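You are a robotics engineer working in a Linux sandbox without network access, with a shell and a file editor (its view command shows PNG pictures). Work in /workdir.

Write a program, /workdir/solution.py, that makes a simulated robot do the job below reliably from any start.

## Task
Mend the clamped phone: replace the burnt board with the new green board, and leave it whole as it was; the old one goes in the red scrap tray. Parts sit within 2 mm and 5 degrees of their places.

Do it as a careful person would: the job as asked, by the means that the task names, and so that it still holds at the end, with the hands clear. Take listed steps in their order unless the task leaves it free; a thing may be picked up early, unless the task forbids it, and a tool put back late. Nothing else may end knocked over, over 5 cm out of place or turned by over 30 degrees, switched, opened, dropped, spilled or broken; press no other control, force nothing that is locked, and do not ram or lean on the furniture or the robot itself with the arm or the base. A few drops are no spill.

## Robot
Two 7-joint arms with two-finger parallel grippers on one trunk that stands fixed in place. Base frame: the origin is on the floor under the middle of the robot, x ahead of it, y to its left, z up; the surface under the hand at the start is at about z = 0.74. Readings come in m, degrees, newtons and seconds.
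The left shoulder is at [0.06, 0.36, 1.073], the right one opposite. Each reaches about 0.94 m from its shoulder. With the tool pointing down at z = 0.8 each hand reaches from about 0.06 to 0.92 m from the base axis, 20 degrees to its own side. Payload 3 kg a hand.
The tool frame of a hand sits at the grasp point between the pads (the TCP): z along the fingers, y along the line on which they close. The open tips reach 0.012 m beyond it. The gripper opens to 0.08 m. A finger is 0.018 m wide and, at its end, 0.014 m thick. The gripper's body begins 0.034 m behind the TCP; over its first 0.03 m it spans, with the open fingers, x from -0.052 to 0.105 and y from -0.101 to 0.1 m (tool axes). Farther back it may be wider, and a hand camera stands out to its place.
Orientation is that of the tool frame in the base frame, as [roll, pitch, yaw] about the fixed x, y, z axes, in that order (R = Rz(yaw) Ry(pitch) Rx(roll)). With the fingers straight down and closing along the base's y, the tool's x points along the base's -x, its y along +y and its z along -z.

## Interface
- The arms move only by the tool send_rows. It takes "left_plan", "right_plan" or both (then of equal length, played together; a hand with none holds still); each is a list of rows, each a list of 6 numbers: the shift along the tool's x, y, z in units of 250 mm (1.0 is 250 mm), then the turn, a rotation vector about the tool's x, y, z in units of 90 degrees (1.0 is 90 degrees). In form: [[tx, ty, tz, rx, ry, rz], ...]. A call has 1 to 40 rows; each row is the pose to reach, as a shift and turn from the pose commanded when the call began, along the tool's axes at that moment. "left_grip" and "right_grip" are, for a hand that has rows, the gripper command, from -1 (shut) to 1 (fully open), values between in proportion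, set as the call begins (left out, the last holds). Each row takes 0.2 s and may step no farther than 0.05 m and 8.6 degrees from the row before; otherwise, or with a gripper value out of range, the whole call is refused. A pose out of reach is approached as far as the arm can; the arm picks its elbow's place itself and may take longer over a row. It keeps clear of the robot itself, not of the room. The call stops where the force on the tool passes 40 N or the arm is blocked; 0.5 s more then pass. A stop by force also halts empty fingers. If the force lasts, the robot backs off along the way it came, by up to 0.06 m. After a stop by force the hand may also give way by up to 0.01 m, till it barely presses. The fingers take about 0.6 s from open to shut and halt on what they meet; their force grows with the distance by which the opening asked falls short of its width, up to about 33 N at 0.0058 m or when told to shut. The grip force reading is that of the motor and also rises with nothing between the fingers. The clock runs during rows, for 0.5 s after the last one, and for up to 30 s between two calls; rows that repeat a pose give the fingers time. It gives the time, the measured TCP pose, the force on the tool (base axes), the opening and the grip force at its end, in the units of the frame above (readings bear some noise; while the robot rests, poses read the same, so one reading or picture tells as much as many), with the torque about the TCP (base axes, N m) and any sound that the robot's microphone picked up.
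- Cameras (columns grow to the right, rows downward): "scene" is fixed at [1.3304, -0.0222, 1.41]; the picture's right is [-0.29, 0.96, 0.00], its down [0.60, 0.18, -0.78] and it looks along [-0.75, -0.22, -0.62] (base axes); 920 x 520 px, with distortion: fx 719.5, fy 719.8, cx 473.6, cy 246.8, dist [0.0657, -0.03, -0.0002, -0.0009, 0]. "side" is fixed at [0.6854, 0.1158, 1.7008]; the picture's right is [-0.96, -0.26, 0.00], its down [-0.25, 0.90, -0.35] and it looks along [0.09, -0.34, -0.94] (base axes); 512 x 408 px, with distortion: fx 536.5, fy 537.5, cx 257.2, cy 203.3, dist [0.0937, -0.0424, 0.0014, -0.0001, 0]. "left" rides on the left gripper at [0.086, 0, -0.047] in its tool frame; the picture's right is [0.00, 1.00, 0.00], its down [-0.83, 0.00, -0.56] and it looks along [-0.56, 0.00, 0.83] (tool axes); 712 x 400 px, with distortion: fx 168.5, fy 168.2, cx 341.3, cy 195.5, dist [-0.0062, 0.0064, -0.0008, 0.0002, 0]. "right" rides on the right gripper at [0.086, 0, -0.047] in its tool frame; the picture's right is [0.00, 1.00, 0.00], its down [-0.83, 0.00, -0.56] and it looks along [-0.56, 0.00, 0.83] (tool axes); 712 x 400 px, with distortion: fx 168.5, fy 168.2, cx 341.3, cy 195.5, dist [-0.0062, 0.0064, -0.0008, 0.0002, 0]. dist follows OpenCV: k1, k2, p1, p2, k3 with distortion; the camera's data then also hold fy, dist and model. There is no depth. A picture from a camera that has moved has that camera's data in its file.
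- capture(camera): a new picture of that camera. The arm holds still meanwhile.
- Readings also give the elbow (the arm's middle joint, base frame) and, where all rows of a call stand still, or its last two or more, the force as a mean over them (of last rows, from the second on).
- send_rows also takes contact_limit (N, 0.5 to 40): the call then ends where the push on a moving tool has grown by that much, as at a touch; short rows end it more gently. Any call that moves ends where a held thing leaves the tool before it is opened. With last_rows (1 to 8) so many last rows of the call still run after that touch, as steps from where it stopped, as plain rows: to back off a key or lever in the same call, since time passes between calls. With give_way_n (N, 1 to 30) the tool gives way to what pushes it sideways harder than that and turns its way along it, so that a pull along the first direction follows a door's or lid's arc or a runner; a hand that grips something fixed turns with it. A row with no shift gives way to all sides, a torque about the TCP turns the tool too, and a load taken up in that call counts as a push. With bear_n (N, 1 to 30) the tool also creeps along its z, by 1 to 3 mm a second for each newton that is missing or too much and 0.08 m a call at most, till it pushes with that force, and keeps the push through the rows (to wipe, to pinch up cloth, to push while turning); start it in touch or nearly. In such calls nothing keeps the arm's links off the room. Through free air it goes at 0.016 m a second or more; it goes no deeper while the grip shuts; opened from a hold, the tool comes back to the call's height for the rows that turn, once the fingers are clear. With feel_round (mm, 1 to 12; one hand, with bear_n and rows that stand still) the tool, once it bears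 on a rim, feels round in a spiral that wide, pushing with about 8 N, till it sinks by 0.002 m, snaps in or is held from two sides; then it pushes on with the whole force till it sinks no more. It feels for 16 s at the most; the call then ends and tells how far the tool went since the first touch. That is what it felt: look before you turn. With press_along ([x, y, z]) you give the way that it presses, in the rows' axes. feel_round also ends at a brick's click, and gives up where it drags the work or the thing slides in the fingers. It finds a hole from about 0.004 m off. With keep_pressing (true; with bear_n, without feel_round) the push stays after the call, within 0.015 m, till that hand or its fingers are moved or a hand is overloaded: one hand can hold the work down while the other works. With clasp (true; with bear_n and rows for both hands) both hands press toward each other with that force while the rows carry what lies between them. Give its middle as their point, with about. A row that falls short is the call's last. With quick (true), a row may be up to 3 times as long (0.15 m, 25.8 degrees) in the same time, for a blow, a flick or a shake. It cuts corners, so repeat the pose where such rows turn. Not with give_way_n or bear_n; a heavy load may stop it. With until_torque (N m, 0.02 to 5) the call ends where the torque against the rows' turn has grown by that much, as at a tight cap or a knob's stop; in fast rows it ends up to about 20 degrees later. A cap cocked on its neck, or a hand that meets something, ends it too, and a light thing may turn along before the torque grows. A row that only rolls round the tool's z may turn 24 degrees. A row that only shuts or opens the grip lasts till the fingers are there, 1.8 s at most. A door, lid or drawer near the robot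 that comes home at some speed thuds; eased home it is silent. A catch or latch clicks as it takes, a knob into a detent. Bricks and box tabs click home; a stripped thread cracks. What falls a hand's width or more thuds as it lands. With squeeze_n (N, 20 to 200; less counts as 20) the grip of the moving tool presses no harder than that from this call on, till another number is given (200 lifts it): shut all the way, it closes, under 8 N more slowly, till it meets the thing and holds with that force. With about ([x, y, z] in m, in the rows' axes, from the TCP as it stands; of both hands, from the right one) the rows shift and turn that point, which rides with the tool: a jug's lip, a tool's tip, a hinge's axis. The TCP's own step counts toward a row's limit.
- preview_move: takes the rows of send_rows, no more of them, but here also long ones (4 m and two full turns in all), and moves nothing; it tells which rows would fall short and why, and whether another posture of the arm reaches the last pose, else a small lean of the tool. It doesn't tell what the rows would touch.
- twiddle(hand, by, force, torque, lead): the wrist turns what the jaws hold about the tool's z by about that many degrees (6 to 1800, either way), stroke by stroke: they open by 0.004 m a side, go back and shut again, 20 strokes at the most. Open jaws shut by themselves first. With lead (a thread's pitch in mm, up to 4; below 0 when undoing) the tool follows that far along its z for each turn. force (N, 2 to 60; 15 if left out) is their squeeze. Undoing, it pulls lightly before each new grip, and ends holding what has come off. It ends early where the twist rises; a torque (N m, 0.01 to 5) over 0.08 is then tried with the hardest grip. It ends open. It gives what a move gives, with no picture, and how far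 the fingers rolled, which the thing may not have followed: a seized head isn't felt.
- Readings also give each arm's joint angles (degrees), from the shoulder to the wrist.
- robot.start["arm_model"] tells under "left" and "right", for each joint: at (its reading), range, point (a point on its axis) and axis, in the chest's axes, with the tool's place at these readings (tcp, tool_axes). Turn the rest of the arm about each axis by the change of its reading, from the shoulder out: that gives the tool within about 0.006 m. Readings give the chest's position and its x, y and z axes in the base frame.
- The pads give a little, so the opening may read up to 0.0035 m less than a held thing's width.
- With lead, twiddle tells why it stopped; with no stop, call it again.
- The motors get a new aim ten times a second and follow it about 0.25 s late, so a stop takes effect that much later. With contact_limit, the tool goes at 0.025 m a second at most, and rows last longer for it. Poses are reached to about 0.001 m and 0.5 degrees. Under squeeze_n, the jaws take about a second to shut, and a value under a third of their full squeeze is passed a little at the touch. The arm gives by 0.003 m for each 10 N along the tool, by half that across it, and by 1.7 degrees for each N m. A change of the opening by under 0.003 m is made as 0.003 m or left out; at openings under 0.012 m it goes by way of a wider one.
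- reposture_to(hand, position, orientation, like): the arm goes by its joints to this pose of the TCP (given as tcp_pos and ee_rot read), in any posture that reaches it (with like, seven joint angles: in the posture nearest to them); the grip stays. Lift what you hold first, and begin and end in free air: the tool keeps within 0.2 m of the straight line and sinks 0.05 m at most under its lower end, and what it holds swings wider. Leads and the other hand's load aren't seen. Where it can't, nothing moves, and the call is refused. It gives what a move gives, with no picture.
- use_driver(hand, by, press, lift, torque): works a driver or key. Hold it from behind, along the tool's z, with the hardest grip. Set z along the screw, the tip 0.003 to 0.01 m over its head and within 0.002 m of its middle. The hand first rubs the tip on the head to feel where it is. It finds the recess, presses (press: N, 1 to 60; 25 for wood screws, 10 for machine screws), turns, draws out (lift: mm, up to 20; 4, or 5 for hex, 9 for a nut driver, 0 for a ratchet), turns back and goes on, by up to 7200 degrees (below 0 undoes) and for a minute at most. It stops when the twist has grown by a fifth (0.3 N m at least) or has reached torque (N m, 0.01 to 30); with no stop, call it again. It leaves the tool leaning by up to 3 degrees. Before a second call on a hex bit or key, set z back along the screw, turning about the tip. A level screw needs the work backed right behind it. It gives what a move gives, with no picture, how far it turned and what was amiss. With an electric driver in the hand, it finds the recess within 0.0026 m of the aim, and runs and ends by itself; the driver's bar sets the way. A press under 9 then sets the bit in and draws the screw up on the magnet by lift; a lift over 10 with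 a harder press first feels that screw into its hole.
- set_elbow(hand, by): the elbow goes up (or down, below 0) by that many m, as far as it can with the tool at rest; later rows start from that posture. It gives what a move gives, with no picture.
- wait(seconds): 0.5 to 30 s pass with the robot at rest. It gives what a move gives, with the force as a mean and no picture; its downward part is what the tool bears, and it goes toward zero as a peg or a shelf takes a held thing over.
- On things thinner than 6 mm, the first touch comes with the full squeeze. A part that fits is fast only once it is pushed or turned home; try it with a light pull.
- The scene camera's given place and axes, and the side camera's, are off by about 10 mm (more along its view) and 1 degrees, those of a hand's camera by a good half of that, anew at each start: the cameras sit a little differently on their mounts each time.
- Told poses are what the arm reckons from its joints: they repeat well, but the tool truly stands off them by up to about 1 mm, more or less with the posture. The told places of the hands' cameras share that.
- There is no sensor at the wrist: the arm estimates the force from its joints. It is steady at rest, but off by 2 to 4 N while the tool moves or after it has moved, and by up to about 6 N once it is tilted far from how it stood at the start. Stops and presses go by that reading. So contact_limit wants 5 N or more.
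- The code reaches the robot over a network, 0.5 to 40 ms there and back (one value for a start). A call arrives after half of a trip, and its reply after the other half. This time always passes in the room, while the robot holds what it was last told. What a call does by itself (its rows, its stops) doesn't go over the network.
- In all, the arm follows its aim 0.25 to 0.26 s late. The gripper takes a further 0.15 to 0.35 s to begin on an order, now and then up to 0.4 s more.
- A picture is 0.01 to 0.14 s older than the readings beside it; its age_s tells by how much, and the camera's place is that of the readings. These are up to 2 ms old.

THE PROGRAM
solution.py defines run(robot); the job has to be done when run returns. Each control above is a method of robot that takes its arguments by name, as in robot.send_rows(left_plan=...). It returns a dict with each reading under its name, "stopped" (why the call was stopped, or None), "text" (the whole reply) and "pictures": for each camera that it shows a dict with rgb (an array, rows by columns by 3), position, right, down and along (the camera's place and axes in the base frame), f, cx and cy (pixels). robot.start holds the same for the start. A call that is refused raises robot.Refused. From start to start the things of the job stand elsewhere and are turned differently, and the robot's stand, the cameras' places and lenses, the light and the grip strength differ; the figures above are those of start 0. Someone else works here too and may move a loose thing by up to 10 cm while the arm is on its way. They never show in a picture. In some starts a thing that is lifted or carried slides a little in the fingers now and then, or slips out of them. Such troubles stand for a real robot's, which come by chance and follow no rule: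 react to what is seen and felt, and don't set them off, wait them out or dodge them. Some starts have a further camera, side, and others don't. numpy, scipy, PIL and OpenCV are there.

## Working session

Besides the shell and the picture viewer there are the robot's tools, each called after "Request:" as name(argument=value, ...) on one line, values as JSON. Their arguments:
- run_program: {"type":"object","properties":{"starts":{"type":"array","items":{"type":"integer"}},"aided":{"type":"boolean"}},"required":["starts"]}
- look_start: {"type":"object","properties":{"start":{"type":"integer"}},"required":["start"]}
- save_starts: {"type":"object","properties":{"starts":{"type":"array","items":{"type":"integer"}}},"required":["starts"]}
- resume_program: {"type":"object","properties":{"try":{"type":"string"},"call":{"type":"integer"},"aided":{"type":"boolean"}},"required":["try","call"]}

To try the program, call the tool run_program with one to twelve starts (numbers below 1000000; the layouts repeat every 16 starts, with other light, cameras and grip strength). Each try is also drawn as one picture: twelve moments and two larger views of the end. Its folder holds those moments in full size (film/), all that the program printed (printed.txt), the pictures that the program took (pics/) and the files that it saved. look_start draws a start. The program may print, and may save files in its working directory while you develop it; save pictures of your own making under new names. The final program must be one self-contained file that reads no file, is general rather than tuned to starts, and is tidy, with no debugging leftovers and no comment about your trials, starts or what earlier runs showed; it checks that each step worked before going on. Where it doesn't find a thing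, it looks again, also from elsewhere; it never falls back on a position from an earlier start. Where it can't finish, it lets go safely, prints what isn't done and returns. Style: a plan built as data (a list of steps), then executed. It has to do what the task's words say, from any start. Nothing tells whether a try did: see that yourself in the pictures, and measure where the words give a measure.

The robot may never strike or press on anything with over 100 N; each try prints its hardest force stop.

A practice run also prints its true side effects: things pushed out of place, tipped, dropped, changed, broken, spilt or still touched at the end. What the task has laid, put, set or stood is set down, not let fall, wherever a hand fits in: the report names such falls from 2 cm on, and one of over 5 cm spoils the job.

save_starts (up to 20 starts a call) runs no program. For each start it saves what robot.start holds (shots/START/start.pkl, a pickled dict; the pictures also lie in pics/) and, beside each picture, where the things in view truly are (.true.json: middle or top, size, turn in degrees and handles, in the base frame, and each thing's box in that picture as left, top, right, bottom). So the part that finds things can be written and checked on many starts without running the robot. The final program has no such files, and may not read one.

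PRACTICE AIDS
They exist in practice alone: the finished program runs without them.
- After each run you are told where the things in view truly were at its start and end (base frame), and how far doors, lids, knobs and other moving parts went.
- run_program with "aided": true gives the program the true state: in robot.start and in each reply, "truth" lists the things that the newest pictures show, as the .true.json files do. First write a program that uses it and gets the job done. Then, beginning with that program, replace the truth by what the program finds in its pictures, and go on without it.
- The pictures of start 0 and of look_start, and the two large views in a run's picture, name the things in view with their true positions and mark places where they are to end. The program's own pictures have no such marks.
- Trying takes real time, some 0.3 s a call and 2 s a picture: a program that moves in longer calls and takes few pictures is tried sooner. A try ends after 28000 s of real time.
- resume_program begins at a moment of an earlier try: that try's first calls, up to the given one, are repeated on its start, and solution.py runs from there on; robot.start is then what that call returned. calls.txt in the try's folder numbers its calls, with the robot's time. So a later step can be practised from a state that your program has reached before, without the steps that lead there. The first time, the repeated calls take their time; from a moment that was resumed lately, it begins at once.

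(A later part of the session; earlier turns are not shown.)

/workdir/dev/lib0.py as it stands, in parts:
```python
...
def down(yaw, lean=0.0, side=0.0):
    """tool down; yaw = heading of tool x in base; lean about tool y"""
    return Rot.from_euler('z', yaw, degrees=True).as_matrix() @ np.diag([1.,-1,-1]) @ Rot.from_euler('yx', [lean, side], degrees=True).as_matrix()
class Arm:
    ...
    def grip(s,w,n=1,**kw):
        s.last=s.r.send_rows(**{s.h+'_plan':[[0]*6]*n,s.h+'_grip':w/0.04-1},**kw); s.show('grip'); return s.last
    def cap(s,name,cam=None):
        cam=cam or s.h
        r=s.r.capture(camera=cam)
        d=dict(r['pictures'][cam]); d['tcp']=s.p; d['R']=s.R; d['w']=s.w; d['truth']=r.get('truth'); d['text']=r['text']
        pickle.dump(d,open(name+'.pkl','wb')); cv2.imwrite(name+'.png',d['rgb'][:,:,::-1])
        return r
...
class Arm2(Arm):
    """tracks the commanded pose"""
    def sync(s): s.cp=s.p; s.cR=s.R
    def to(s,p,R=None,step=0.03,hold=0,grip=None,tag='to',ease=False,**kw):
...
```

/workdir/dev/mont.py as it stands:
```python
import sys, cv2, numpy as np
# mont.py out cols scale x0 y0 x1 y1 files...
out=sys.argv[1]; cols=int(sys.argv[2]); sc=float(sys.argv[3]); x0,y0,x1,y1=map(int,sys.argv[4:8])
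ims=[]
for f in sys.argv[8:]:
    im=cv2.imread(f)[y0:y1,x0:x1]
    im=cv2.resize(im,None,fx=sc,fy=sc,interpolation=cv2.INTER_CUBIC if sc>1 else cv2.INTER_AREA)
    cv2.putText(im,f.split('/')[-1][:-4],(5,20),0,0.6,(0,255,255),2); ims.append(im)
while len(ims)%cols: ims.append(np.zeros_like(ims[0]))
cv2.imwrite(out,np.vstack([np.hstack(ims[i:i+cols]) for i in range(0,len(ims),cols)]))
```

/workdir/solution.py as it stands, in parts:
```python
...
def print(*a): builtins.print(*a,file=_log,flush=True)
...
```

Request:
run_program(starts=[5,6,7,8,9,10,11,12,13,14,15,18], aided=true)

```text
start 5: the program ran to its end; ended at 138 s after 155 calls; force stops 0; side effects: none; picture: runs/008_start5/film.png
truly, at the start (base frame, m): new green board middle [0.714, -0.203, 0.758], turned -180.0 degrees; small screen middle [0.836, -0.231, 0.787], turned -180.0 degrees; keypad middle [0.836, -0.175, 0.789], turned -180.0 degrees; rear shell middle [0.836, -0.203, 0.781], turned -180.0 degrees; front cover middle [0.836, -0.203, 0.785], turned -180.0 degrees; scrap top [0.631, -0.203, 0.752], turned -180.0 degrees; red scrap tray middle [0.631, -0.203, 0.757], turned -180.0 degrees
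truly, at the end (base frame, m): new green board middle [0.837, -0.202, 0.784], turned -180.0 degrees; small screen middle [0.836, -0.23, 0.787], turned -180.0 degrees; keypad middle [0.837, -0.175, 0.789], turned -180.0 degrees; rear shell middle [0.836, -0.203, 0.781], turned -180.0 degrees; front cover middle [0.836, -0.203, 0.785], turned 180.0 degrees; burnt board middle [0.632, -0.202, 0.754], turned -180.0 degrees; scrap top [0.631, -0.203, 0.752], turned -180.0 degrees; red scrap tray middle [0.631, -0.203, 0.757], turned -180.0 degrees; phone vice middle [0.836, -0.203, 0.762], turned -180.0 degrees; repair job board middle [0.836, -0.213, 0.748], turned -180.0 degrees; repair leaflet middle [0.861, -0.479, 0.873], turned -178.0 degrees

start 6: the program ran to its end; ended at 152 s after 166 calls; force stops 0; side effects: none; picture: runs/008_start6/film.png
truly, at the start (base frame, m): new green board middle [0.714, -0.203, 0.758], turned -180.0 degrees; small screen middle [0.836, -0.231, 0.787], turned -180.0 degrees; keypad middle [0.836, -0.175, 0.789], turned -180.0 degrees; rear shell middle [0.836, -0.203, 0.781], turned -180.0 degrees; front cover middle [0.836, -0.203, 0.785], turned -180.0 degrees; scrap top [0.631, -0.203, 0.752], turned -180.0 degrees; red scrap tray middle [0.631, -0.203, 0.757], turned -180.0 degrees
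truly, at the end (base frame, m): new green board middle [0.837, -0.203, 0.784], turned 180.0 degrees; small screen middle [0.837, -0.231, 0.787], turned -180.0 degrees; keypad middle [0.837, -0.175, 0.789], turned 180.0 degrees; rear shell middle [0.837, -0.203, 0.781], turned -180.0 degrees; front cover middle [0.837, -0.203, 0.785], turned -180.0 degrees; burnt board middle [0.632, -0.204, 0.754], turned 179.0 degrees; scrap top [0.631, -0.203, 0.752], turned 180.0 degrees; red scrap tray middle [0.631, -0.203, 0.757], turned 180.0 degrees; phone vice middle [0.837, -0.203, 0.762], turned -180.0 degrees; repair job board middle [0.836, -0.213, 0.748], turned -180.0 degrees; repair leaflet middle [0.855, -0.479, 0.873], turned -179.0 degrees

start 7: the program ran to its end; ended at 190 s after 215 calls; force stops 2, the hardest at 48 N; side effects: none; picture: runs/008_start7/film.png
truly, at the start (base frame, m): new green board middle [0.714, -0.203, 0.758], turned 180.0 degrees; small screen middle [0.836, -0.231, 0.787], turned -180.0 degrees; keypad middle [0.836, -0.176, 0.789], turned 180.0 degrees; rear shell middle [0.836, -0.203, 0.781], turned -180.0 degrees; front cover middle [0.836, -0.203, 0.785], turned -180.0 degrees; scrap top [0.631, -0.203, 0.752], turned 180.0 degrees; red scrap tray middle [0.631, -0.203, 0.757], turned 180.0 degrees; repair leaflet middle [0.837, -0.477, 0.873], turned -179.0 degrees
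truly, at the end (base frame, m): new green board middle [0.837, -0.203, 0.784], turned -180.0 degrees; small screen middle [0.837, -0.231, 0.787], turned 180.0 degrees; keypad middle [0.837, -0.176, 0.789], turned -180.0 degrees; rear shell middle [0.837, -0.203, 0.781], turned -180.0 degrees; front cover middle [0.837, -0.203, 0.785], turned 180.0 degrees; burnt board middle [0.912, -0.202, 0.759], turned 176.0 degrees; scrap top [0.902, -0.202, 0.76], turned 179.0 degrees; phone vice middle [0.837, -0.203, 0.762], turned -180.0 degrees; repair job board middle [0.836, -0.213, 0.748], turned 180.0 degrees; red scrap tray middle [0.903, -0.202, 0.765], turned 179.0 degrees; repair leaflet middle [0.837, -0.477, 0.873], turned -179.0 degrees

start 8: the program ran to its end; ended at 218 s after 245 calls; force stops 0; side effects: none; picture: runs/008_start8/film.png
truly, at the start (base frame, m): new green board middle [0.714, -0.203, 0.758], turned -180.0 degrees; small screen middle [0.836, -0.231, 0.787], turned -180.0 degrees; keypad middle [0.836, -0.175, 0.789], turned -180.0 degrees; rear shell middle [0.836, -0.203, 0.781], turned -180.0 degrees; front cover middle [0.836, -0.203, 0.785], turned -180.0 degrees; scrap top [0.631, -0.203, 0.752], turned -180.0 degrees; red scrap tray middle [0.631, -0.203, 0.757], turned -180.0 degrees
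truly, at the end (base frame, m): new green board middle [0.837, -0.202, 0.784], turned -180.0 degrees; small screen middle [0.544, -0.099, 0.742], turned 169.0 degrees; keypad middle [0.837, -0.176, 0.789], turned -180.0 degrees; rear shell middle [0.836, -0.203, 0.781], turned -180.0 degrees; front cover middle [0.836, -0.203, 0.785], turned -180.0 degrees; burnt board middle [0.751, -0.29, 0.754], turned 148.0 degrees; scrap top [0.631, -0.203, 0.752], turned -180.0 degrees; red scrap tray middle [0.631, -0.203, 0.757], turned -180.0 degrees; phone vice middle [0.836, -0.203, 0.762], turned -180.0 degrees; repair job board middle [0.836, -0.213, 0.748], turned -180.0 degrees; repair leaflet middle [0.785, -0.473, 0.873], turned 180.0 degrees

start 9: the program ran to its end; ended at 157 s after 161 calls; force stops 0; side effects: none; picture: runs/008_start9/film.png
truly, at the start (base frame, m): new green board middle [0.714, -0.203, 0.758], turned -180.0 degrees; small screen middle [0.836, -0.231, 0.787], turned -180.0 degrees; keypad middle [0.836, -0.175, 0.789], turned -180.0 degrees; rear shell middle [0.836, -0.203, 0.781], turned -180.0 degrees; front cover middle [0.836, -0.203, 0.785], turned -180.0 degrees; scrap top [0.631, -0.203, 0.752], turned -180.0 degrees; red scrap tray middle [0.631, -0.203, 0.757], turned -180.0 degrees; repair leaflet middle [0.834, -0.484, 0.873], turned 179.0 degrees
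truly, at the end (base frame, m): new green board middle [0.837, -0.202, 0.784], turned 180.0 degrees; small screen middle [0.836, -0.23, 0.787], turned 180.0 degrees; keypad middle [0.837, -0.174, 0.789], turned 180.0 degrees; rear shell middle [0.837, -0.202, 0.781], turned 180.0 degrees; front cover middle [0.836, -0.203, 0.786], turned 179.0 degrees; burnt board middle [0.63, -0.202, 0.754], turned 180.0 degrees; scrap top [0.627, -0.202, 0.752], turned -180.0 degrees; red scrap tray middle [0.627, -0.202, 0.757], turned -180.0 degrees; phone vice middle [0.837, -0.202, 0.762], turned 180.0 degrees; repair job board middle [0.837, -0.213, 0.748], turned -180.0 degrees; repair leaflet middle [0.834, -0.484, 0.873], turned 179.0 degrees

start 10: the program ran to its end; ended at 189 s after 216 calls; force stops 0; side effects: none; picture: runs/008_start10/film.png
truly, at the start (base frame, m): new green board middle [0.714, -0.203, 0.758], turned -180.0 degrees; small screen middle [0.836, -0.231, 0.787], turned -180.0 degrees; keypad middle [0.836, -0.175, 0.789], turned -180.0 degrees; rear shell middle [0.836, -0.203, 0.781], turned -180.0 degrees; front cover middle [0.836, -0.203, 0.785], turned -180.0 degrees; scrap top [0.631, -0.203, 0.752], turned -180.0 degrees; red scrap tray middle [0.631, -0.203, 0.757], turned -180.0 degrees
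truly, at the end (base frame, m): new green board middle [0.837, -0.203, 0.784], turned -180.0 degrees; small screen middle [0.837, -0.23, 0.787], turned 180.0 degrees; keypad middle [0.837, -0.176, 0.789], turned -180.0 degrees; rear shell middle [0.837, -0.203, 0.781], turned -180.0 degrees; front cover middle [0.837, -0.203, 0.785], turned -180.0 degrees; burnt board middle [0.759, -0.203, 0.75], turned -180.0 degrees; scrap top [0.631, -0.203, 0.752], turned -180.0 degrees; red scrap tray middle [0.631, -0.203, 0.757], turned -180.0 degrees; phone vice middle [0.837, -0.203, 0.762], turned -180.0 degrees; repair job board middle [0.836, -0.213, 0.748], turned -180.0 degrees; repair leaflet middle [0.87, -0.483, 0.873], turned 180.0 degrees

start 11: the program ran to its end; ended at 159 s after 171 calls; force stops 0; side effects: none; picture: runs/008_start11/film.png
truly, at the start (base frame, m): new green board middle [0.714, -0.203, 0.758], turned -180.0 degrees; small screen middle [0.836, -0.231, 0.787], turned -180.0 degrees; keypad middle [0.836, -0.175, 0.789], turned -180.0 degrees; rear shell middle [0.836, -0.203, 0.781], turned -180.0 degrees; front cover middle [0.836, -0.203, 0.785], turned -180.0 degrees; scrap top [0.631, -0.203, 0.752], turned -180.0 degrees; red scrap tray middle [0.631, -0.203, 0.757], turned -180.0 degrees; repair leaflet middle [0.859, -0.474, 0.873], turned -179.0 degrees; phone vice middle [0.836, -0.203, 0.762], turned -180.0 degrees; repair job board middle [0.836, -0.213, 0.748], turned -180.0 degrees
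truly, at the end (base frame, m): new green board middle [0.836, -0.202, 0.784], turned -180.0 degrees; small screen middle [0.836, -0.231, 0.787], turned -180.0 degrees; keypad middle [0.837, -0.176, 0.789], turned -180.0 degrees; rear shell middle [0.836, -0.203, 0.781], turned -180.0 degrees; front cover middle [0.837, -0.203, 0.786], turned 180.0 degrees; burnt board middle [0.632, -0.202, 0.754], turned -180.0 degrees; scrap top [0.632, -0.203, 0.752], turned -180.0 degrees; red scrap tray middle [0.632, -0.203, 0.757], turned -180.0 degrees; phone vice middle [0.836, -0.203, 0.762], turned -180.0 degrees; repair job board middle [0.836, -0.213, 0.748], turned -180.0 degrees; repair leaflet middle [0.859, -0.474, 0.873], turned -179.0 degrees

start 12: the program ran to its end; ended at 140 s after 157 calls; force stops 0; side effects: none; picture: runs/008_start12/film.png
truly, at the start (base frame, m): new green board middle [0.714, -0.203, 0.758], turned -180.0 degrees; small screen middle [0.836, -0.231, 0.787], turned -180.0 degrees; keypad middle [0.836, -0.175, 0.789], turned -180.0 degrees; rear shell middle [0.836, -0.203, 0.781], turned -180.0 degrees; front cover middle [0.836, -0.203, 0.785], turned -180.0 degrees; scrap top [0.631, -0.203, 0.752], turned -180.0 degrees; red scrap tray middle [0.631, -0.203, 0.757], turned -180.0 degrees
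truly, at the end (base frame, m): new green board middle [0.837, -0.203, 0.784], turned -180.0 degrees; small screen middle [0.837, -0.231, 0.787], turned -180.0 degrees; keypad middle [0.837, -0.175, 0.789], turned -180.0 degrees; rear shell middle [0.836, -0.203, 0.781], turned -180.0 degrees; front cover middle [0.836, -0.203, 0.785], turned -180.0 degrees; burnt board middle [0.631, -0.203, 0.754], turned -180.0 degrees; scrap top [0.631, -0.203, 0.752], turned -180.0 degrees; red scrap tray middle [0.631, -0.203, 0.757], turned -180.0 degrees; phone vice middle [0.836, -0.203, 0.762], turned -180.0 degrees; repair job board middle [0.836, -0.213, 0.748], turned -180.0 degrees; repair leaflet middle [0.836, -0.479, 0.873], turned -180.0 degrees

start 13: the program ran to its end; ended at 157 s after 169 calls; force stops 1, the hardest at 68 N; side effects: none; picture: runs/008_start13/film.png
truly, at the start (base frame, m): new green board middle [0.714, -0.203, 0.758], turned -180.0 degrees; small screen middle [0.836, -0.231, 0.787], turned -180.0 degrees; keypad middle [0.836, -0.175, 0.789], turned -180.0 degrees; rear shell middle [0.836, -0.203, 0.781], turned -180.0 degrees; front cover middle [0.836, -0.203, 0.785], turned -180.0 degrees; scrap top [0.631, -0.203, 0.752], turned -180.0 degrees; red scrap tray middle [0.631, -0.203, 0.757], turned -180.0 degrees
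truly, at the end (base frame, m): new green board middle [0.836, -0.203, 0.784], turned 180.0 degrees; small screen middle [0.836, -0.231, 0.787], turned -180.0 degrees; keypad middle [0.836, -0.176, 0.789], turned 180.0 degrees; rear shell middle [0.836, -0.203, 0.781], turned 180.0 degrees; front cover middle [0.836, -0.203, 0.785], turned 180.0 degrees; burnt board middle [0.631, -0.203, 0.754], turned 180.0 degrees; scrap top [0.631, -0.203, 0.752], turned -180.0 degrees; red scrap tray middle [0.631, -0.203, 0.757], turned -180.0 degrees; phone vice middle [0.836, -0.203, 0.762], turned 180.0 degrees; repair job board middle [0.836, -0.213, 0.748], turned -180.0 degrees; repair leaflet middle [0.836, -0.479, 0.873], turned -180.0 degrees

start 14: the program ran to its end; ended at 146 s after 159 calls; force stops 0; side effects: none; picture: runs/008_start14/film.png
truly, at the start (base frame, m): new green board middle [0.714, -0.203, 0.758], turned -180.0 degrees; small screen middle [0.836, -0.231, 0.787], turned -180.0 degrees; keypad middle [0.836, -0.175, 0.789], turned -180.0 degrees; rear shell middle [0.836, -0.203, 0.781], turned -180.0 degrees; front cover middle [0.836, -0.203, 0.785], turned -180.0 degrees; scrap top [0.631, -0.203, 0.752], turned -180.0 degrees; red scrap tray middle [0.631, -0.203, 0.757], turned -180.0 degrees
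truly, at the end (base frame, m): new green board middle [0.837, -0.202, 0.784], turned 180.0 degrees; small screen middle [0.837, -0.231, 0.787], turned 180.0 degrees; keypad middle [0.837, -0.175, 0.789], turned 180.0 degrees; rear shell middle [0.837, -0.203, 0.781], turned -180.0 degrees; front cover middle [0.836, -0.203, 0.786], turned 180.0 degrees; burnt board middle [0.631, -0.202, 0.754], turned 180.0 degrees; scrap top [0.631, -0.203, 0.752], turned -180.0 degrees; red scrap tray middle [0.631, -0.203, 0.757], turned -180.0 degrees; phone vice middle [0.837, -0.203, 0.762], turned -180.0 degrees; repair job board middle [0.836, -0.213, 0.748], turned -180.0 degrees; repair leaflet middle [0.836, -0.479, 0.873], turned -180.0 degrees

start 15: the program ran to its end; ended at 150 s after 160 calls; force stops 0; side effects: none; picture: runs/008_start15/film.png
truly, at the start (base frame, m): new green board middle [0.714, -0.203, 0.758], turned -180.0 degrees; small screen middle [0.836, -0.231, 0.787], turned -180.0 degrees; keypad middle [0.836, -0.175, 0.789], turned -180.0 degrees; rear shell middle [0.836, -0.203, 0.781], turned -180.0 degrees; front cover middle [0.836, -0.203, 0.785], turned -180.0 degrees; scrap top [0.631, -0.203, 0.752], turned -180.0 degrees; red scrap tray middle [0.631, -0.203, 0.757], turned -180.0 degrees; repair leaflet middle [0.836, -0.479, 0.873], turned -180.0 degrees
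truly, at the end (base frame, m): new green board middle [0.836, -0.203, 0.784], turned 180.0 degrees; small screen middle [0.836, -0.231, 0.787], turned 180.0 degrees; keypad middle [0.837, -0.175, 0.789], turned 180.0 degrees; rear shell middle [0.837, -0.203, 0.781], turned -180.0 degrees; front cover middle [0.837, -0.203, 0.786], turned 180.0 degrees; burnt board middle [0.628, -0.201, 0.754], turned -175.0 degrees; scrap top [0.625, -0.202, 0.752], turned -179.0 degrees; red scrap tray middle [0.625, -0.202, 0.757], turned -179.0 degrees; phone vice middle [0.837, -0.203, 0.762], turned -180.0 degrees; repair job board middle [0.836, -0.213, 0.748], turned -180.0 degrees; repair leaflet middle [0.836, -0.479, 0.873], turned -180.0 degrees

start 18: the program ran to its end; ended at 570 s after 685 calls; force stops 1, the hardest at 47 N; side effects: kp holder was pushed out of place; kp scrap is still touched; picture: runs/008_start18/film.png
truly, at the start (base frame, m): new green board middle [0.714, -0.203, 0.758], turned -180.0 degrees; small screen middle [0.836, -0.231, 0.787], turned -180.0 degrees; keypad middle [0.836, -0.175, 0.789], turned -180.0 degrees; rear shell middle [0.836, -0.203, 0.781], turned -180.0 degrees; front cover middle [0.836, -0.203, 0.785], turned -180.0 degrees; scrap top [0.631, -0.203, 0.752], turned -180.0 degrees; red scrap tray middle [0.631, -0.203, 0.757], turned -180.0 degrees; repair leaflet middle [0.825, -0.477, 0.873], turned -180.0 degrees; phone vice middle [0.836, -0.203, 0.762], turned -180.0 degrees
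truly, at the end (base frame, m): new green board middle [0.922, -0.147, 0.757], turned 176.0 degrees; small screen middle [0.716, -0.172, 0.783], turned 171.0 degrees; keypad middle [0.724, -0.117, 0.785], turned 168.0 degrees; rear shell middle [0.721, -0.145, 0.777], turned 170.0 degrees; front cover middle [0.937, -0.078, 0.761], turned -174.0 degrees; burnt board middle [0.721, -0.145, 0.78], turned 170.0 degrees; scrap top [0.621, -0.258, 0.857], turned -180.0 degrees; red scrap tray middle [0.621, -0.258, 0.862], turned -180.0 degrees; phone vice middle [0.723, -0.145, 0.759], turned 170.0 degrees; repair leaflet middle [0.825, -0.477, 0.873], turned -180.0 degrees
```

```bash
cd /workdir; for d in runs/008*; do echo == $d; grep -E 'STOP|MOVED|LOST' $d/log.txt | cut -c1-230; grep -B0 -A1 snap $d/log.txt | tail -1; grep -E 'pick|carried|pre ' $d/log.txt | grep -vE '\[ *-?[012]\., *-?[012]\., *-(7|8|9|10|11)\.\]\), -?180.0, 0,' ; done
```

```text
== runs/008_start10
   STOP 60.4 stopped in row 5 (right hand): the held thing left the tool; the commanded pose is now the measured one [ 0.7044 -0.2029  0.8248] 0.0053
   LOST {'name': 'burnt board', 'centre': [0.747, -0.202, 0.756], 'size': [0.044, 0.11, 0.003], 'yaw': -179.0, 'tilt': 23, 'foot_top_z': [0.746, 0.766]}
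   MOVED burnt board [ 0.747 -0.202  0.756] {'name': 'burnt board', 'centre': [0.75, -0.202, 0.756], 'size': [0.044, 0.11, 0.003], 'yaw': -179.0, 'tilt': 21, 'foot_top_z': [0.746, 0.765]}
  press [ 0.9  0.4 -0.1] [-12.8   0.4  26.7]
pick burnt board 58.8 0.0428 (array([  0.,  -0., -12.]), 180.0, 0, 0.0428)
  carried 60.4 (array([ 43.,   1., -69.]), -179.0, 23, 0.0053)
pick burnt board 68.7 0.0 (array([ 10.,  -1., -74.]), -180.0, 0, 0.0)
pick burnt board 76.1 0.0 (array([  0.,  -0., -75.]), -180.0, 0, 0.0)
pick burnt board 83.6 0.0 (array([  1.,  -1., -74.]), -180.0, 0, 0.0)
pick burnt board 91.1 0.0 (array([  0.,  -0., -74.]), -180.0, 0, 0.0)
pick burnt board 98.4 0.0 (array([ -0.,   0., -75.]), -180.0, 0, 0.0)
pick burnt board 105.7 0.0 (array([  0.,   0., -74.]), -180.0, 0, 0.0)
pick burnt board 112.7 0.0 (array([  0.,   0., -75.]), -180.0, 0, 0.0)
== runs/008_start11
   STOP 114.5 stopped in row 5 (right hand): the held thing left the tool; the commanded pose is now the measured one [ 0.836  -0.1749  0.8251] 0.0348
   LOST {'name': 'keypad', 'centre': [0.835, -0.175, 0.789], 'size': [0.046, 0.054, 0.007], 'yaw': 178.0, 'tilt': 0, 'foot_top_z': [0.785, 0.792]}
  carried 114.5 (array([ -1.,  -0., -36.]), 178.0, 0, 0.0348)
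pick keypad 121.6 0.0446 (array([ 0., -0., -8.]), 178.0, 0, 0.0446)
== runs/008_start12
  press [ 0.8 -0.1 -0.2] [-11.3  -4.1  26.2]
== runs/008_start13
   STOP 114.6 stopped in row 5 (right hand): the held thing left the tool; the commanded pose is now the measured one [ 0.8361 -0.1762  0.8244] 0.0
   LOST {'name': 'keypad', 'centre': [0.823, -0.173, 0.791], 'size': [0.046, 0.054, 0.007], 'yaw': 179.0, 'tilt': 4, 'foot_top_z': [0.785, 0.796]}
   STOP 150.7 stopped in row 3 (right hand): the force on the tool passed its limit at 68 N (the readings are from after the stop); the commanded pose is now the measured one [ 0.836  -0.2019  0.803 ] 0.05
  press [ 0.   1.1 -5. ] [-2.3 -1.   3.3]
  carried 94.3 (array([  0.,   0., -12.]), -180.0, 0, 0.0448)
  carried 114.6 (array([-13.,   3., -33.]), 179.0, 4, 0.0)
pick keypad 121.8 0.0448 (array([-1., -2., -8.]), 179.0, 4, 0.0448)
  carried 122.5 (array([ 0., -1., -8.]), 180.0, 4, 0.0448)
  pre 123.5 (array([-1., -1., -8.]), 180.0, 4, 0.0448)
  carried 140.6 (array([ -1.,  -0., -19.]), -180.0, 4, 0.05)
  pre 141.3 (array([  0.,  -1., -19.]), -180.0, 4, 0.05)
== runs/008_start14
  carried 17.2 (array([-1.,  1., -6.]), -180.0, 0, 0.0512)
  pre 18.2 (array([ 0.,  0., -6.]), -180.0, 0, 0.0512)
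pick small screen 90.5 0.0447 (array([  0.,   0., -12.]), 180.0, 0, 0.0447)
  carried 92.1 (array([  0.,   1., -12.]), 180.0, 0, 0.0447)
  pre 93.0 (array([  0.,   1., -12.]), 180.0, 0, 0.0447)
== runs/008_start15
  carried 17.1 (array([  0.,   1., -13.]), -180.0, 1, 0.051)
  pre 18.0 (array([  0.,   1., -12.]), -180.0, 1, 0.051)
pick keypad 30.0 0.045 (array([ 0., -0., -8.]), -179.0, 0, 0.045)
  carried 31.5 (array([-0.,  0., -9.]), -179.0, 0, 0.045)
  pre 32.5 (array([ 0.,  1., -8.]), -179.0, 0, 0.045)
pick keypad 108.6 0.045 (array([-0., -1., -9.]), -179.0, 1, 0.045)
  carried 110.1 (array([ 0., -1., -9.]), 180.0, 1, 0.045)
  pre 110.9 (array([ 0., -1., -8.]), 180.0, 1, 0.045)
== runs/008_start18
   STOP 19.4 stopped in row 2 (right hand): the force on the tool passed its limit at 47 N (the readings are from after the stop); the commanded pose is now the measured one [ 0.5307 -0.2028  0.7853] 0.0515
   MOVED new green board [ 0.86  -0.166  0.758] {'name': 'new green board', 'centre': [0.921, -0.147, 0.758], 'size': [0.044, 0.11, 0.003], 'yaw': 176.0, 'tilt': 13, 'foot_top_z': [0.751, 0.764]}
pick front cover 14.6 0.0512 (array([-0.,  0., -7.]), -180.0, 0, 0.0512)
  carried 18.1 (array([ 0.,  1., -7.]), -180.0, 1, 0.0512)
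  pre 19.4 (array([ 0.,  1., -4.]), 180.0, 4, 0.0515)
pick keypad 29.7 0.0512 (array([ -0.,   0., -39.]), -180.0, 4, 0.0512)
  carried 32.3 (array([-189.,  -70.,  -38.]), -180.0, 4, 0.0512)
  pre 33.2 (array([-198.,  -74.,  -37.]), -180.0, 4, 0.0512)
pick small screen 45.3 0.0 (array([181.,  67., -37.]), 180.0, 4, 0.0)
pick small screen 52.3 0.0 (array([181.,  68., -37.]), 180.0, 4, 0.0)
pick small screen 59.3 0.0 (array([180.,  67., -37.]), 180.0, 4, 0.0)
pick small screen 66.3 0.0 (array([181.,  67., -36.]), 180.0, 4, 0.0)
pick small screen 73.5 0.0 (array([180.,  67., -37.]), 180.0, 4, 0.0)
pick small screen 80.6 0.0 (array([180.,  67., -37.]), 180.0, 4, 0.0)
pick small screen 88.0 0.0 (array([181.,  67., -37.]), 180.0, 4, 0.0)
pick small screen 95.2 0.0 (array([180.,  67., -37.]), 180.0, 4, 0.0)
pick small screen 102.7 0.0 (array([180.,  67., -37.]), 180.0, 4, 0.0)
pick small screen 110.2 0.0 (array([181.,  67., -37.]), 180.0, 4, 0.0)
pick small screen 117.9 0.0 (array([180.,  67., -37.]), 180.0, 4, 0.0)
pick small screen 125.5 0.0 (array([181.,  67., -37.]), 180.0, 4, 0.0)
pick burnt board 133.2 0.0 (array([180.,  67., -40.]), 180.0, 4, 0.0)
pick burnt board 142.4 0.0 (array([180.,  68., -40.]), 180.0, 4, 0.0)
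pick burnt board 149.6 0.0 (array([180.,  67., -40.]), 180.0, 4, 0.0)
pick burnt board 156.5 0.0 (array([181.,  67., -39.]), 180.0, 4, 0.0)
pick burnt board 163.7 0.0 (array([180.,  67., -40.]), 180.0, 4, 0.0)
pick burnt board 171.0 0.0 (array([180.,  67., -40.]), 180.0, 4, 0.0)
pick burnt board 178.6 0.0 (array([180.,  67., -40.]), 180.0, 4, 0.0)
pick burnt board 185.8 0.0 (array([180.,  67., -40.]), 180.0, 4, 0.0)
pick burnt board 192.6 0.0 (array([180.,  67., -39.]), 180.0, 4, 0.0)
pick burnt board 199.8 0.0 (array([180.,  68., -40.]), 180.0, 4, 0.0)
pick burnt board 206.8 0.0 (array([179.,  68., -40.]), 180.0, 4, 0.0)
pick burnt board 214.1 0.0 (array([180.,  68., -40.]), 180.0, 4, 0.0)
pick new green board 223.5 0.031 (array([149.,  38., -66.]), 177.0, 0, 0.0301)
pick new green board 232.9 0.0 (array([ 81.,  23., -85.]), 176.0, 13, 0.0)
pick new green board 240.7 0.0 (array([ 80.,  23., -85.]), 176.0, 13, 0.0)
pick new green board 248.4 0.0 (array([ 80.,  23., -85.]), 176.0, 13, 0.0)
pick new green board 256.6 0.0 (array([ 80.,  23., -85.]), 176.0, 13, 0.0)
pick new green board 264.5 0.0 (array([ 80.,  23., -85.]), 176.0, 13, 0.0)
pick new green board 272.3 0.0 (array([ 80.,  23., -85.]), 176.0, 13, 0.0)
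pick new green board 280.4 0.0 (array([ 80.,  23., -84.]), 176.0, 13, 0.0)
pick new green board 288.4 0.0 (array([ 80.,  23., -85.]), 176.0, 13, 0.0)
pick new green board 296.0 0.0 (array([ 80.,  23., -85.]), 176.0, 13, 0.0)
pick new green board 303.7 0.0 (array([ 80.,  23., -85.]), 176.0, 13, 0.0)
pick small screen 311.3 0.0 (array([ 80.,  26., -58.]), 179.0, 6, 0.0)
pick small screen 318.6 0.0 (array([ 80.,  26., -57.]), 179.0, 6, 0.0)
pick small screen 325.8 0.0 (array([ 80.,  26., -57.]), 179.0, 6, 0.0)
pick small screen 333.0 0.0 (array([ 80.,  26., -57.]), 179.0, 6, 0.0)
pick small screen 340.2 0.0 (array([ 80.,  26., -58.]), 179.0, 6, 0.0)
pick small screen 347.5 0.0 (array([ 80.,  26., -58.]), 179.0, 6, 0.0)
pick small screen 354.5 0.0 (array([ 80.,  26., -57.]), 179.0, 6, 0.0)
pick small screen 361.5 0.0 (array([ 80.,  26., -57.]), 179.0, 6, 0.0)
pick small screen 368.9 0.0 (array([ 80.,  26., -58.]), 179.0, 6, 0.0)
pick small screen 375.8 0.0 (array([ 81.,  26., -57.]), 179.0, 6, 0.0)
pick small screen 382.8 0.0 (array([ 80.,  26., -57.]), 179.0, 6, 0.0)
pick small screen 389.8 0.0 (array([ 80.,  26., -57.]), 179.0, 6, 0.0)
pick keypad 396.9 0.0 (array([ 81.,  25., -57.]), 178.0, 6, 0.0)
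pick keypad 404.0 0.0 (array([ 82.,  27., -56.]), 178.0, 6, 0.0)
pick keypad 411.2 0.0 (array([ 82.,  27., -56.]), 178.0, 6, 0.0)
pick keypad 418.5 0.0 (array([ 81.,  26., -57.]), 178.0, 6, 0.0)
pick keypad 425.8 0.0 (array([ 82.,  26., -57.]), 178.0, 6, 0.0)
pick keypad 433.1 0.0 (array([ 81.,  26., -56.]), 178.0, 6, 0.0)
pick keypad 440.5 0.0 (array([ 81.,  26., -56.]), 178.0, 6, 0.0)
pick keypad 447.4 0.0 (array([ 81.,  26., -56.]), 178.0, 6, 0.0)
pick keypad 454.8 0.0 (array([ 81.,  27., -56.]), 178.0, 6, 0.0)
pick keypad 462.1 0.0 (array([ 81.,  27., -56.]), 178.0, 6, 0.0)
pick keypad 469.2 0.0 (array([ 81.,  26., -56.]), 178.0, 6, 0.0)
pick keypad 476.2 0.0 (array([ 81.,  26., -57.]), 178.0, 6, 0.0)
pick front cover 484.8 0.0 (array([115.,  19., -53.]), -175.0, 16, 0.0)
pick front cover 491.9 0.0 (array([116.,  20., -51.]), -174.0, 16, 0.0)
pick front cover 498.9 0.0 (array([115.,  21., -47.]), -174.0, 16, 0.0)
pick front cover 506.1 0.0 (array([115.,  21., -43.]), -174.0, 16, 0.0)
pick front cover 513.2 0.0 (array([115.,  22., -42.]), -174.0, 16, 0.0)
pick front cover 520.6 0.0 (array([116.,  22., -42.]), -174.0, 16, 0.0)
pick front cover 527.7 0.0 (array([115.,  22., -42.]), -174.0, 16, 0.0)
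pick front cover 535.0 0.0 (array([115.,  23., -41.]), -174.0, 16, 0.0)
pick front cover 542.3 0.0 (array([115.,  23., -35.]), -174.0, 16, 0.0)
pick front cover 549.4 0.0 (array([116.,  23., -40.]), -174.0, 16, 0.0)
pick front cover 557.3 0.0026 (array([117.,  23., -26.]), -174.0, 16, 0.0029)
pick front cover 565.8 0.0032 (array([119.,  24., -21.]), -174.0, 16, 0.0029)
== runs/008_start5
  press [ 0.3  0.6 -1. ] [-8.   0.  17.7]
  carried 123.4 (array([ -0.,  -0., -10.]), -180.0, 1, 0.0512)
  pre 124.2 (array([ -0.,  -0., -10.]), -180.0, 1, 0.0512)
== runs/008_start6
   STOP 76.5 stopped in row 5 (right hand): the held thing left the tool; the commanded pose is now the measured one [ 0.8358 -0.2029  0.8251] 0.0328
   LOST {'name': 'new green board', 'centre': [0.822, -0.201, 0.789], 'size': [0.044, 0.11, 0.003], 'yaw': -176.0, 'tilt': 15, 'foot_top_z': [0.78, 0.797]}
  press [-0.1  0.8 -0.8] [-10.8  -0.3  18.2]
pick keypad 31.0 0.0448 (array([ 0.,  1., -8.]), -179.0, 0, 0.0448)
  carried 32.6 (array([ 1., -0., -8.]), -179.0, 0, 0.0448)
  pre 34.3 (array([ 0., -0., -8.]), -179.0, 0, 0.0448)
pick small screen 46.3 0.0448 (array([  1.,   0., -10.]), 179.0, 0, 0.0448)
  carried 47.9 (array([ -1.,  -1., -10.]), 179.0, 0, 0.0448)
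  pre 48.9 (array([  0.,  -0., -10.]), 179.0, 0, 0.0448)
  pre 63.9 (array([-0., -1., -9.]), 180.0, 1, 0.0428)
  carried 76.5 (array([-14.,   2., -36.]), -176.0, 15, 0.0328)
pick new green board 84.2 0.0412 (array([ 0., -1., -5.]), -176.0, 16, 0.0412)
  carried 85.0 (array([ 0.,  0., -5.]), 180.0, 15, 0.0412)
  pre 85.8 (array([ 1.,  0., -5.]), -180.0, 15, 0.0412)
pick small screen 99.6 0.0448 (array([  1.,  -1., -10.]), 179.0, 0, 0.0448)
pick keypad 115.7 0.0448 (array([ 0.,  1., -9.]), -179.0, 1, 0.0448)
  carried 117.3 (array([ 1.,  1., -9.]), -180.0, 1, 0.0448)
  pre 118.3 (array([ 0.,  1., -9.]), -180.0, 1, 0.0448)
  carried 135.7 (array([ 1.,  3., -9.]), -180.0, 0, 0.0512)
== runs/008_start7
   LOST {'name': 'burnt board', 'centre': [0.638, -0.202, 0.755], 'size': [0.044, 0.11, 0.003], 'yaw': -180.0, 'tilt': 1, 'foot_top_z': [0.753, 0.757]}
   MOVED burnt board [ 0.638 -0.202  0.755] {'name': 'burnt board', 'centre': [0.636, -0.202, 0.754], 'size': [0.044, 0.11, 0.003], 'yaw': 180.0, 'tilt': 0, 'foot_top_z': [0.752, 0.755]}
   STOP 85.2 stopped in row 2 (right hand): the force on the tool passed its limit at 48 N (the readings are from after the stop); the commanded pose is now the measured one [ 0.6138 -0.2006  0.7781] 0.0576
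   STOP 92.6 stopped in row 2 (right hand): the force on the tool passed its limit at 40 N (the readings are from after the stop); the commanded pose is now the measured one [ 0.6138 -0.2013  0.7779] 0.0576
  press [ 0.8  0.3 -1.3] [-13.5  -3.5  22.5]
  carried 60.5 (array([  7.,   0., -70.]), -180.0, 1, 0.0328)
pick burnt board 68.6 0.0 (array([ -4.,   0., -71.]), 180.0, 0, 0.0)
pick burnt board 75.6 0.0 (array([  0.,  -1., -71.]), 179.0, 0, 0.0)
pick burnt board 82.7 0.0 (array([-17.,   1., -70.]), 179.0, 0, 0.0)
pick burnt board 90.1 0.0 (array([  0.,  -0., -70.]), 179.0, 0, 0.0)
pick burnt board 97.4 0.0 (array([  0.,  -0., -71.]), 179.0, 0, 0.0)
pick burnt board 104.7 0.0 (array([-13.,  -0., -70.]), 179.0, 0, 0.0)
pick burnt board 111.8 0.0 (array([  1.,   0., -71.]), 179.0, 0, 0.0)
pick front cover 172.2 0.054 (array([ -2.,   0., -15.]), 180.0, 1, 0.054)
  carried 174.9 (array([ -1.,   0., -15.]), 180.0, 1, 0.054)
  pre 175.7 (array([ -2.,  -0., -15.]), 180.0, 1, 0.054)
== runs/008_start8
  press [0.2 0.4 0. ] [-9.1 -1.4 20.1]
pick burnt board 57.3 0.0451 (array([  0.,   0., -68.]), -180.0, 9, 0.0451)
  carried 58.6 (array([ 91., -79., -68.]), -180.0, 9, 0.0451)
  pre 60.2 (array([ 181., -158.,  -97.]), -180.0, 9, 0.0451)
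pick small screen 94.3 0.0 (array([ -0.,  -1., -83.]), 169.0, 180, 0.0)
pick small screen 101.8 0.0 (array([  0.,   1., -83.]), 169.0, 180, 0.0)
pick small screen 109.1 0.0 (array([  1.,   1., -83.]), 169.0, 180, 0.0)
pick small screen 116.6 0.0 (array([  0.,   0., -83.]), 169.0, 180, 0.0)
pick small screen 123.9 0.0 (array([  0.,   0., -83.]), 169.0, 180, 0.0)
pick small screen 131.0 0.0 (array([  0.,  -0., -83.]), 169.0, 180, 0.0)
pick small screen 138.4 0.0 (array([  0.,   0., -83.]), 169.0, 180, 0.0)
pick small screen 145.4 0.0 (array([  0.,   0., -83.]), 169.0, 180, 0.0)
pick small screen 152.8 0.0 (array([  1.,  -0., -83.]), 169.0, 180, 0.0)
pick small screen 160.3 0.0 (array([  0.,  -0., -83.]), 169.0, 180, 0.0)
pick small screen 168.2 0.0 (array([  0.,   0., -83.]), 169.0, 180, 0.0)
pick small screen 175.7 0.0 (array([  0.,   0., -83.]), 169.0, 180, 0.0)
pick keypad 184.4 0.0448 (array([  0.,  -0., -10.]), -180.0, 1, 0.0448)
== runs/008_start9
pick keypad 31.5 0.0449 (array([ 1., -1., -9.]), -179.0, 0, 0.0449)
  carried 33.2 (array([ 1., -1., -9.]), -179.0, 0, 0.0449)
  pre 34.2 (array([ 0.,  0., -9.]), -179.0, 0, 0.0449)
pick small screen 45.6 0.0449 (array([ 0., -1., -9.]), 179.0, 0, 0.0449)
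  carried 47.2 (array([  0.,  -0., -10.]), 179.0, 0, 0.0449)
  pre 48.1 (array([ 1., -0., -9.]), 179.0, 0, 0.0449)
pick small screen 94.0 0.0449 (array([  0.,   0., -10.]), 179.0, 0, 0.0449)
pick keypad 114.2 0.0449 (array([ 1.,  1., -9.]), -179.0, 1, 0.0449)
```

```bash
cd /workdir; head -16 runs/008_start8/log.txt | cut -c1-150; cat > dev/e7.py <<'E'
def run(robot):
    a=Arm2(robot); D=down(90); a.sync()
    a.to([0.70,-0.203,0.92],D)
    a.to([0.836,-0.203,0.825],D,grip=0.066)
    a.to([0.836,-0.203,0.7935],D,step=0.01)
    a.grip(0.0)
    for i in range(1,12):
        r=a.to(a.cp+[0,0,0.0015],D,hold=2,tag='pull'); print(r['right_torque'])
        if r.get('heard'): break
    r=a.cap('h0'); print([ (t['name'],t.get('centre'),t.get('tilt')) for t in r['truth'] if 'job' in t['name'] or 'vice' in t['name']])
    a.to([0.836,-0.203,0.7935],D,step=0.003)
E
(echo "import builtins
_log=open('log.txt','w')
def print(*a): builtins.print(*a,file=_log,flush=True)") > dev/quiet.py;  cat dev/quiet.py dev/lib0.py dev/e7.py > solution.py; ls runs/008_start8/*.png | head -30 | tr '\n' ' '; python3 dev/mont.py v.png 4 1 190 60 500 360 runs/008_start8/g1[5-9]*.png runs/008_start8/g2[0-2]*.png
```

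```text
   heard 13.1 pop
pick front cover 13.8 0.051 (array([ 0.,  0., -8.]), -180.0, 0, 0.051)
  carried 16.7 (array([-0.,  0., -8.]), -180.0, 0, 0.051)
  pre 17.6 (array([ 1., -0., -7.]), 180.0, 0, 0.051)
  left [0.53, -0.203, 0.747] 180.0 0
pick keypad 30.3 0.0448 (array([ 0., -1., -8.]), -180.0, 0, 0.0448)
  carried 31.8 (array([ 1., -1., -8.]), 180.0, 0, 0.0448)
  pre 32.8 (array([ 1., -0., -8.]), -180.0, 0, 0.0448)
  left [0.721, -0.105, 0.751] -180.0 0
pick small screen 44.5 0.0448 (array([ 0., -0., -9.]), -180.0, 0, 0.0448)
  carried 46.2 (array([  1.,   0., -10.]), -180.0, 0, 0.0448)
  pre 47.1 (array([ 1.,  0., -9.]), -180.0, 0, 0.0448)
  left [0.721, -0.311, 0.756] -180.0 9
pick burnt board 57.3 0.0451 (array([  0.,   0., -68.]), -180.0, 9, 0.0451)
  carried 58.6 (array([ 91., -79., -68.]), -180.0, 9, 0.0451)
  pre 60.2 (array([ 181., -158.,  -97.]), -180.0, 9, 0.0451)
runs/008_start8/film.png runs/008_start8/g01_far.png runs/008_start8/g02_phone.png runs/008_start8/g03_phone.png runs/008_start8/g04_over.png runs/008_start8/g05_near.png runs/008_start8/g06_held.png runs/008_start8/g07_carried.png runs/008_start8/g08_pre.png runs/008_start8/g09_left.png runs/008_start8/g10_over.png runs/008_start8/g11_near.png runs/008_start8/g12_held.png runs/008_start8/g13_carried.png runs/008_start8/g14_pre.png runs/008_start8/g15_left.png runs/008_start8/g16_over.png runs/008_start8/g17_near.png runs/008_start8/g18_held.png runs/008_start8/g19_carried.png runs/008_start8/g20_pre.png runs/008_start8/g21_left.png runs/008_start8/g22_over.png runs/008_start8/g23_near.png runs/008_start8/g24_held.png runs/008_start8/g25_carried.png runs/008_start8/g26_pre.png runs/008_start8/g27_left.png runs/008_start8/g28_over.png runs/008_start8/g29_near.png 
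```

Request:
run_program(starts=[18], aided=true)

```text
start 18: the program ran to its end; ended at 14 s after 10 calls; force stops 0; side effects: kp cover is still touched; picture: runs/009_start18/film.png
truly, at the start (base frame, m): new green board middle [0.714, -0.203, 0.758], turned -180.0 degrees; small screen middle [0.836, -0.231, 0.787], turned -180.0 degrees; keypad middle [0.836, -0.175, 0.789], turned -180.0 degrees; rear shell middle [0.836, -0.203, 0.781], turned -180.0 degrees; front cover middle [0.836, -0.203, 0.785], turned -180.0 degrees; scrap top [0.631, -0.203, 0.752], turned -180.0 degrees; red scrap tray middle [0.631, -0.203, 0.757], turned -180.0 degrees; repair leaflet middle [0.825, -0.477, 0.873], turned -180.0 degrees; phone vice middle [0.836, -0.203, 0.762], turned -180.0 degrees
truly, at the end (base frame, m): new green board middle [0.714, -0.203, 0.758], turned -180.0 degrees; small screen middle [0.836, -0.231, 0.787], turned 179.0 degrees; keypad middle [0.836, -0.175, 0.789], turned -180.0 degrees; rear shell middle [0.836, -0.203, 0.781], turned -180.0 degrees; front cover middle [0.836, -0.203, 0.786], turned 180.0 degrees; scrap top [0.631, -0.203, 0.752], turned -180.0 degrees; phone vice middle [0.836, -0.203, 0.762], turned -180.0 degrees; repair job board middle [0.836, -0.213, 0.748], turned -180.0 degrees; red scrap tray middle [0.631, -0.203, 0.757], turned -180.0 degrees; repair leaflet middle [0.825, -0.477, 0.873], turned -180.0 degrees
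```

```bash
cd /workdir; cat runs/009_start18/log.txt | cut -c1-130 | paste - - 
```

```text
to 3.3 [ 0.7   -0.203  0.92 ] e [-0.5  0.1 -0.6] [ 0.1  0.1 -0.1] F [-0.4, -1.4, -0.4] w 0.08  	to 5.1 [ 0.836 -0.203  0.825] e [-1.1 -0.2 -0.9] [ 0.1  0.2 -0.1] F [-0.5, -0.5, 0.1] w 0.0659  
to 6.5 [ 0.836  -0.203   0.7935] e [-1.   0.  -1.3] [ 0.1  0.1 -0.1] F [-1.2, -0.6, 1.0] w 0.0659  	grip 8.1 [0.8356, -0.2032, 0.793] [-179.8, -0.1, 89.9] F [-1.1, -0.6, -0.6] w 0.0512 38.9  
pull 9.2 [ 0.836 -0.203  0.795] e [-0.4 -0.2 -1.9] [ 0.1  0.2 -0.1] F [-0.8, -0.6, -3.0] w 0.0512  	[0.04, -0.08, 0.14]
pull 10.3 [ 0.836  -0.203   0.7965] e [-0.4 -0.2 -3.4] [ 0.1  0.2 -0.1] F [0.0, -0.2, -8.0] w 0.0512  	[0.03, -0.11, 0.14]
pull 11.4 [ 0.836 -0.203  0.798] e [-0.4 -0.2 -4.8] [ 0.1  0.1 -0.1] F [-1.1, -0.3, -11.1] w 0.0512  	[0.05, -0.15, 0.14]
pull 12.6 [ 0.836  -0.203   0.7995] e [-0.1  0.   0.2] [ 0.1  0.1 -0.1] F [-2.0, -1.5, -1.0] w 0.0512  pop	[0.17, -0.29, 0.13]
[('phone vice', [0.836, -0.203, 0.762], 0), ('repair job board', [0.836, -0.213, 0.748], 0)]	to 13.5 [ 0.836  -0.203   0.7935] e [-0.1 -0.1  1. ] [ 0.1  0.1 -0.1] F [-1.0, 0.1, 2.2] w 0.0512  
```

View /workdir/v.png

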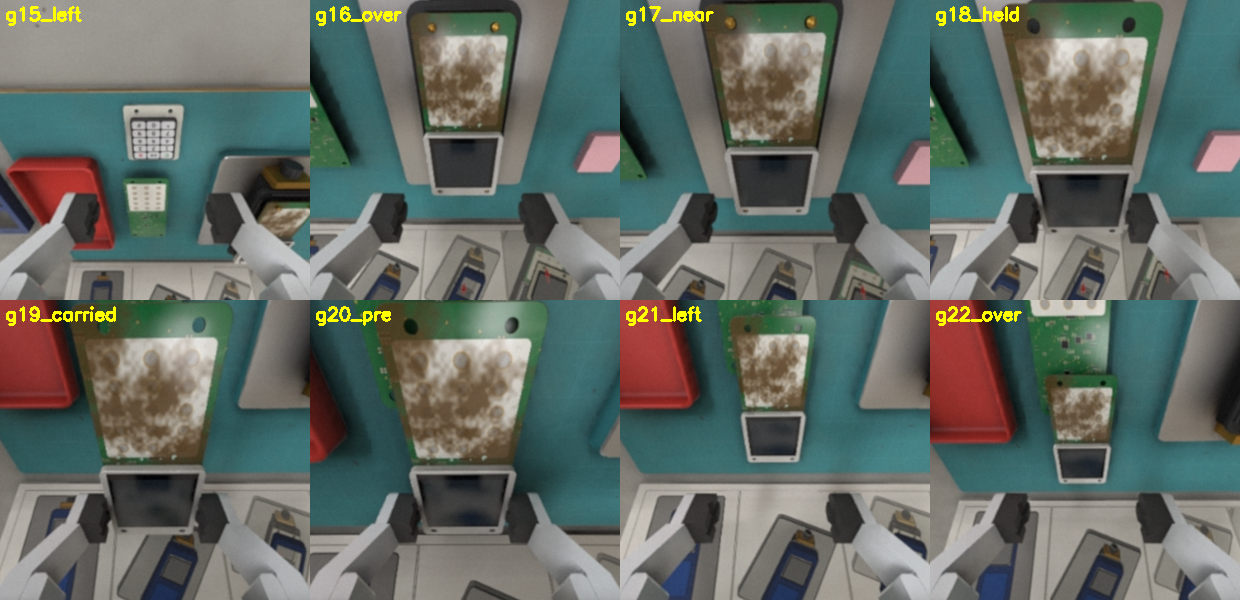

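```bash
cd /workdir; cat > dev/e7.py <<'E'
def run(robot):
    a=Arm2(robot); D=down(90); a.sync()
    a.to([0.70,-0.203,0.92],D)
    a.to([0.836,-0.203,0.825],D,grip=0.066)
    a.to([0.836,-0.203,0.7935],D,step=0.01)
    a.grip(0.0)
    a.to([0.836,-0.203,0.7965],D)
    done=False
    for kind in ('pitch','roll'):
      for ang in (1,2,3,4,0,-2,-3,-4,0):
        R=down(90,ang,0) if kind=='pitch' else down(90,0,ang)
        r=a.to(a.cp,R,hold=2,tag=f'{kind}{ang}'); print(r['right_torque'])
        if r.get('heard'): done=True; break
      if done: break
    r=a.cap('h0'); print([ (t['name'],t.get('centre'),t.get('tilt')) for t in r['truth'] if 'job' in t['name'] or 'vice' in t['name'] or 'cover' in t['name']])
    if not done:
      for i in range(1,30):
        r=a.to(a.cp+[0,0,0.0005],D,hold=2,tag='pull'); print(r['right_torque'])
        if r.get('heard'): break
    a.to([0.836,-0.203,0.7935],D,step=0.003)
E
cat dev/quiet.py dev/lib0.py dev/e7.py > solution.py
```

```text
(no output)
```

Request:
run_program(starts=[18], aided=true)

```text
start 18: the program ran to its end; ended at 12 s after 9 calls; force stops 0; side effects: kp cover is still touched; picture: runs/010_start18/film.png
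truly, at the start (base frame, m): new green board middle [0.714, -0.203, 0.758], turned -180.0 degrees; small screen middle [0.836, -0.231, 0.787], turned -180.0 degrees; keypad middle [0.836, -0.175, 0.789], turned -180.0 degrees; rear shell middle [0.836, -0.203, 0.781], turned -180.0 degrees; front cover middle [0.836, -0.203, 0.785], turned -180.0 degrees; scrap top [0.631, -0.203, 0.752], turned -180.0 degrees; red scrap tray middle [0.631, -0.203, 0.757], turned -180.0 degrees; repair leaflet middle [0.825, -0.477, 0.873], turned -180.0 degrees; phone vice middle [0.836, -0.203, 0.762], turned -180.0 degrees
truly, at the end (base frame, m): new green board middle [0.714, -0.203, 0.758], turned -180.0 degrees; small screen middle [0.836, -0.231, 0.787], turned -180.0 degrees; keypad middle [0.836, -0.175, 0.789], turned -180.0 degrees; rear shell middle [0.836, -0.203, 0.781], turned -180.0 degrees; front cover middle [0.836, -0.203, 0.786], turned -180.0 degrees; scrap top [0.631, -0.203, 0.752], turned -180.0 degrees; phone vice middle [0.836, -0.203, 0.762], turned -180.0 degrees; repair job board middle [0.836, -0.213, 0.748], turned -180.0 degrees; red scrap tray middle [0.631, -0.203, 0.757], turned -180.0 degrees; repair leaflet middle [0.825, -0.477, 0.873], turned -180.0 degrees
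```

```bash
cd /workdir; tail -n +6 runs/010_start18/log.txt | sed -e 's/\[ 0.836[^]]*\]//' | cut -c1-130 | paste - - 
```

```text
pitch1 9.7  e [-0.3  0.2 -3.6] [-0.6  0.1  0. ] F [-0.7, 0.5, -6.1] w 0.0512  	[-0.17, -0.34, 0.18]
pitch2 10.8  e [-0.1  0.1 -0.5] [-0.1 -0.2 -0. ] F [-0.9, -0.6, -0.5] w 0.0512  pop	[-0.05, -0.11, 0.09]
[('front cover', [0.836, -0.203, 0.788], 2), ('phone vice', [0.836, -0.203, 0.762], 0), ('repair job board', [0.836, -0.213, 0.748	to 11.9  e [-0.5  0.1  0.6] [0.  0.1 0. ] F [-1.8, -1.2, -0.3] w 0.0512  
```

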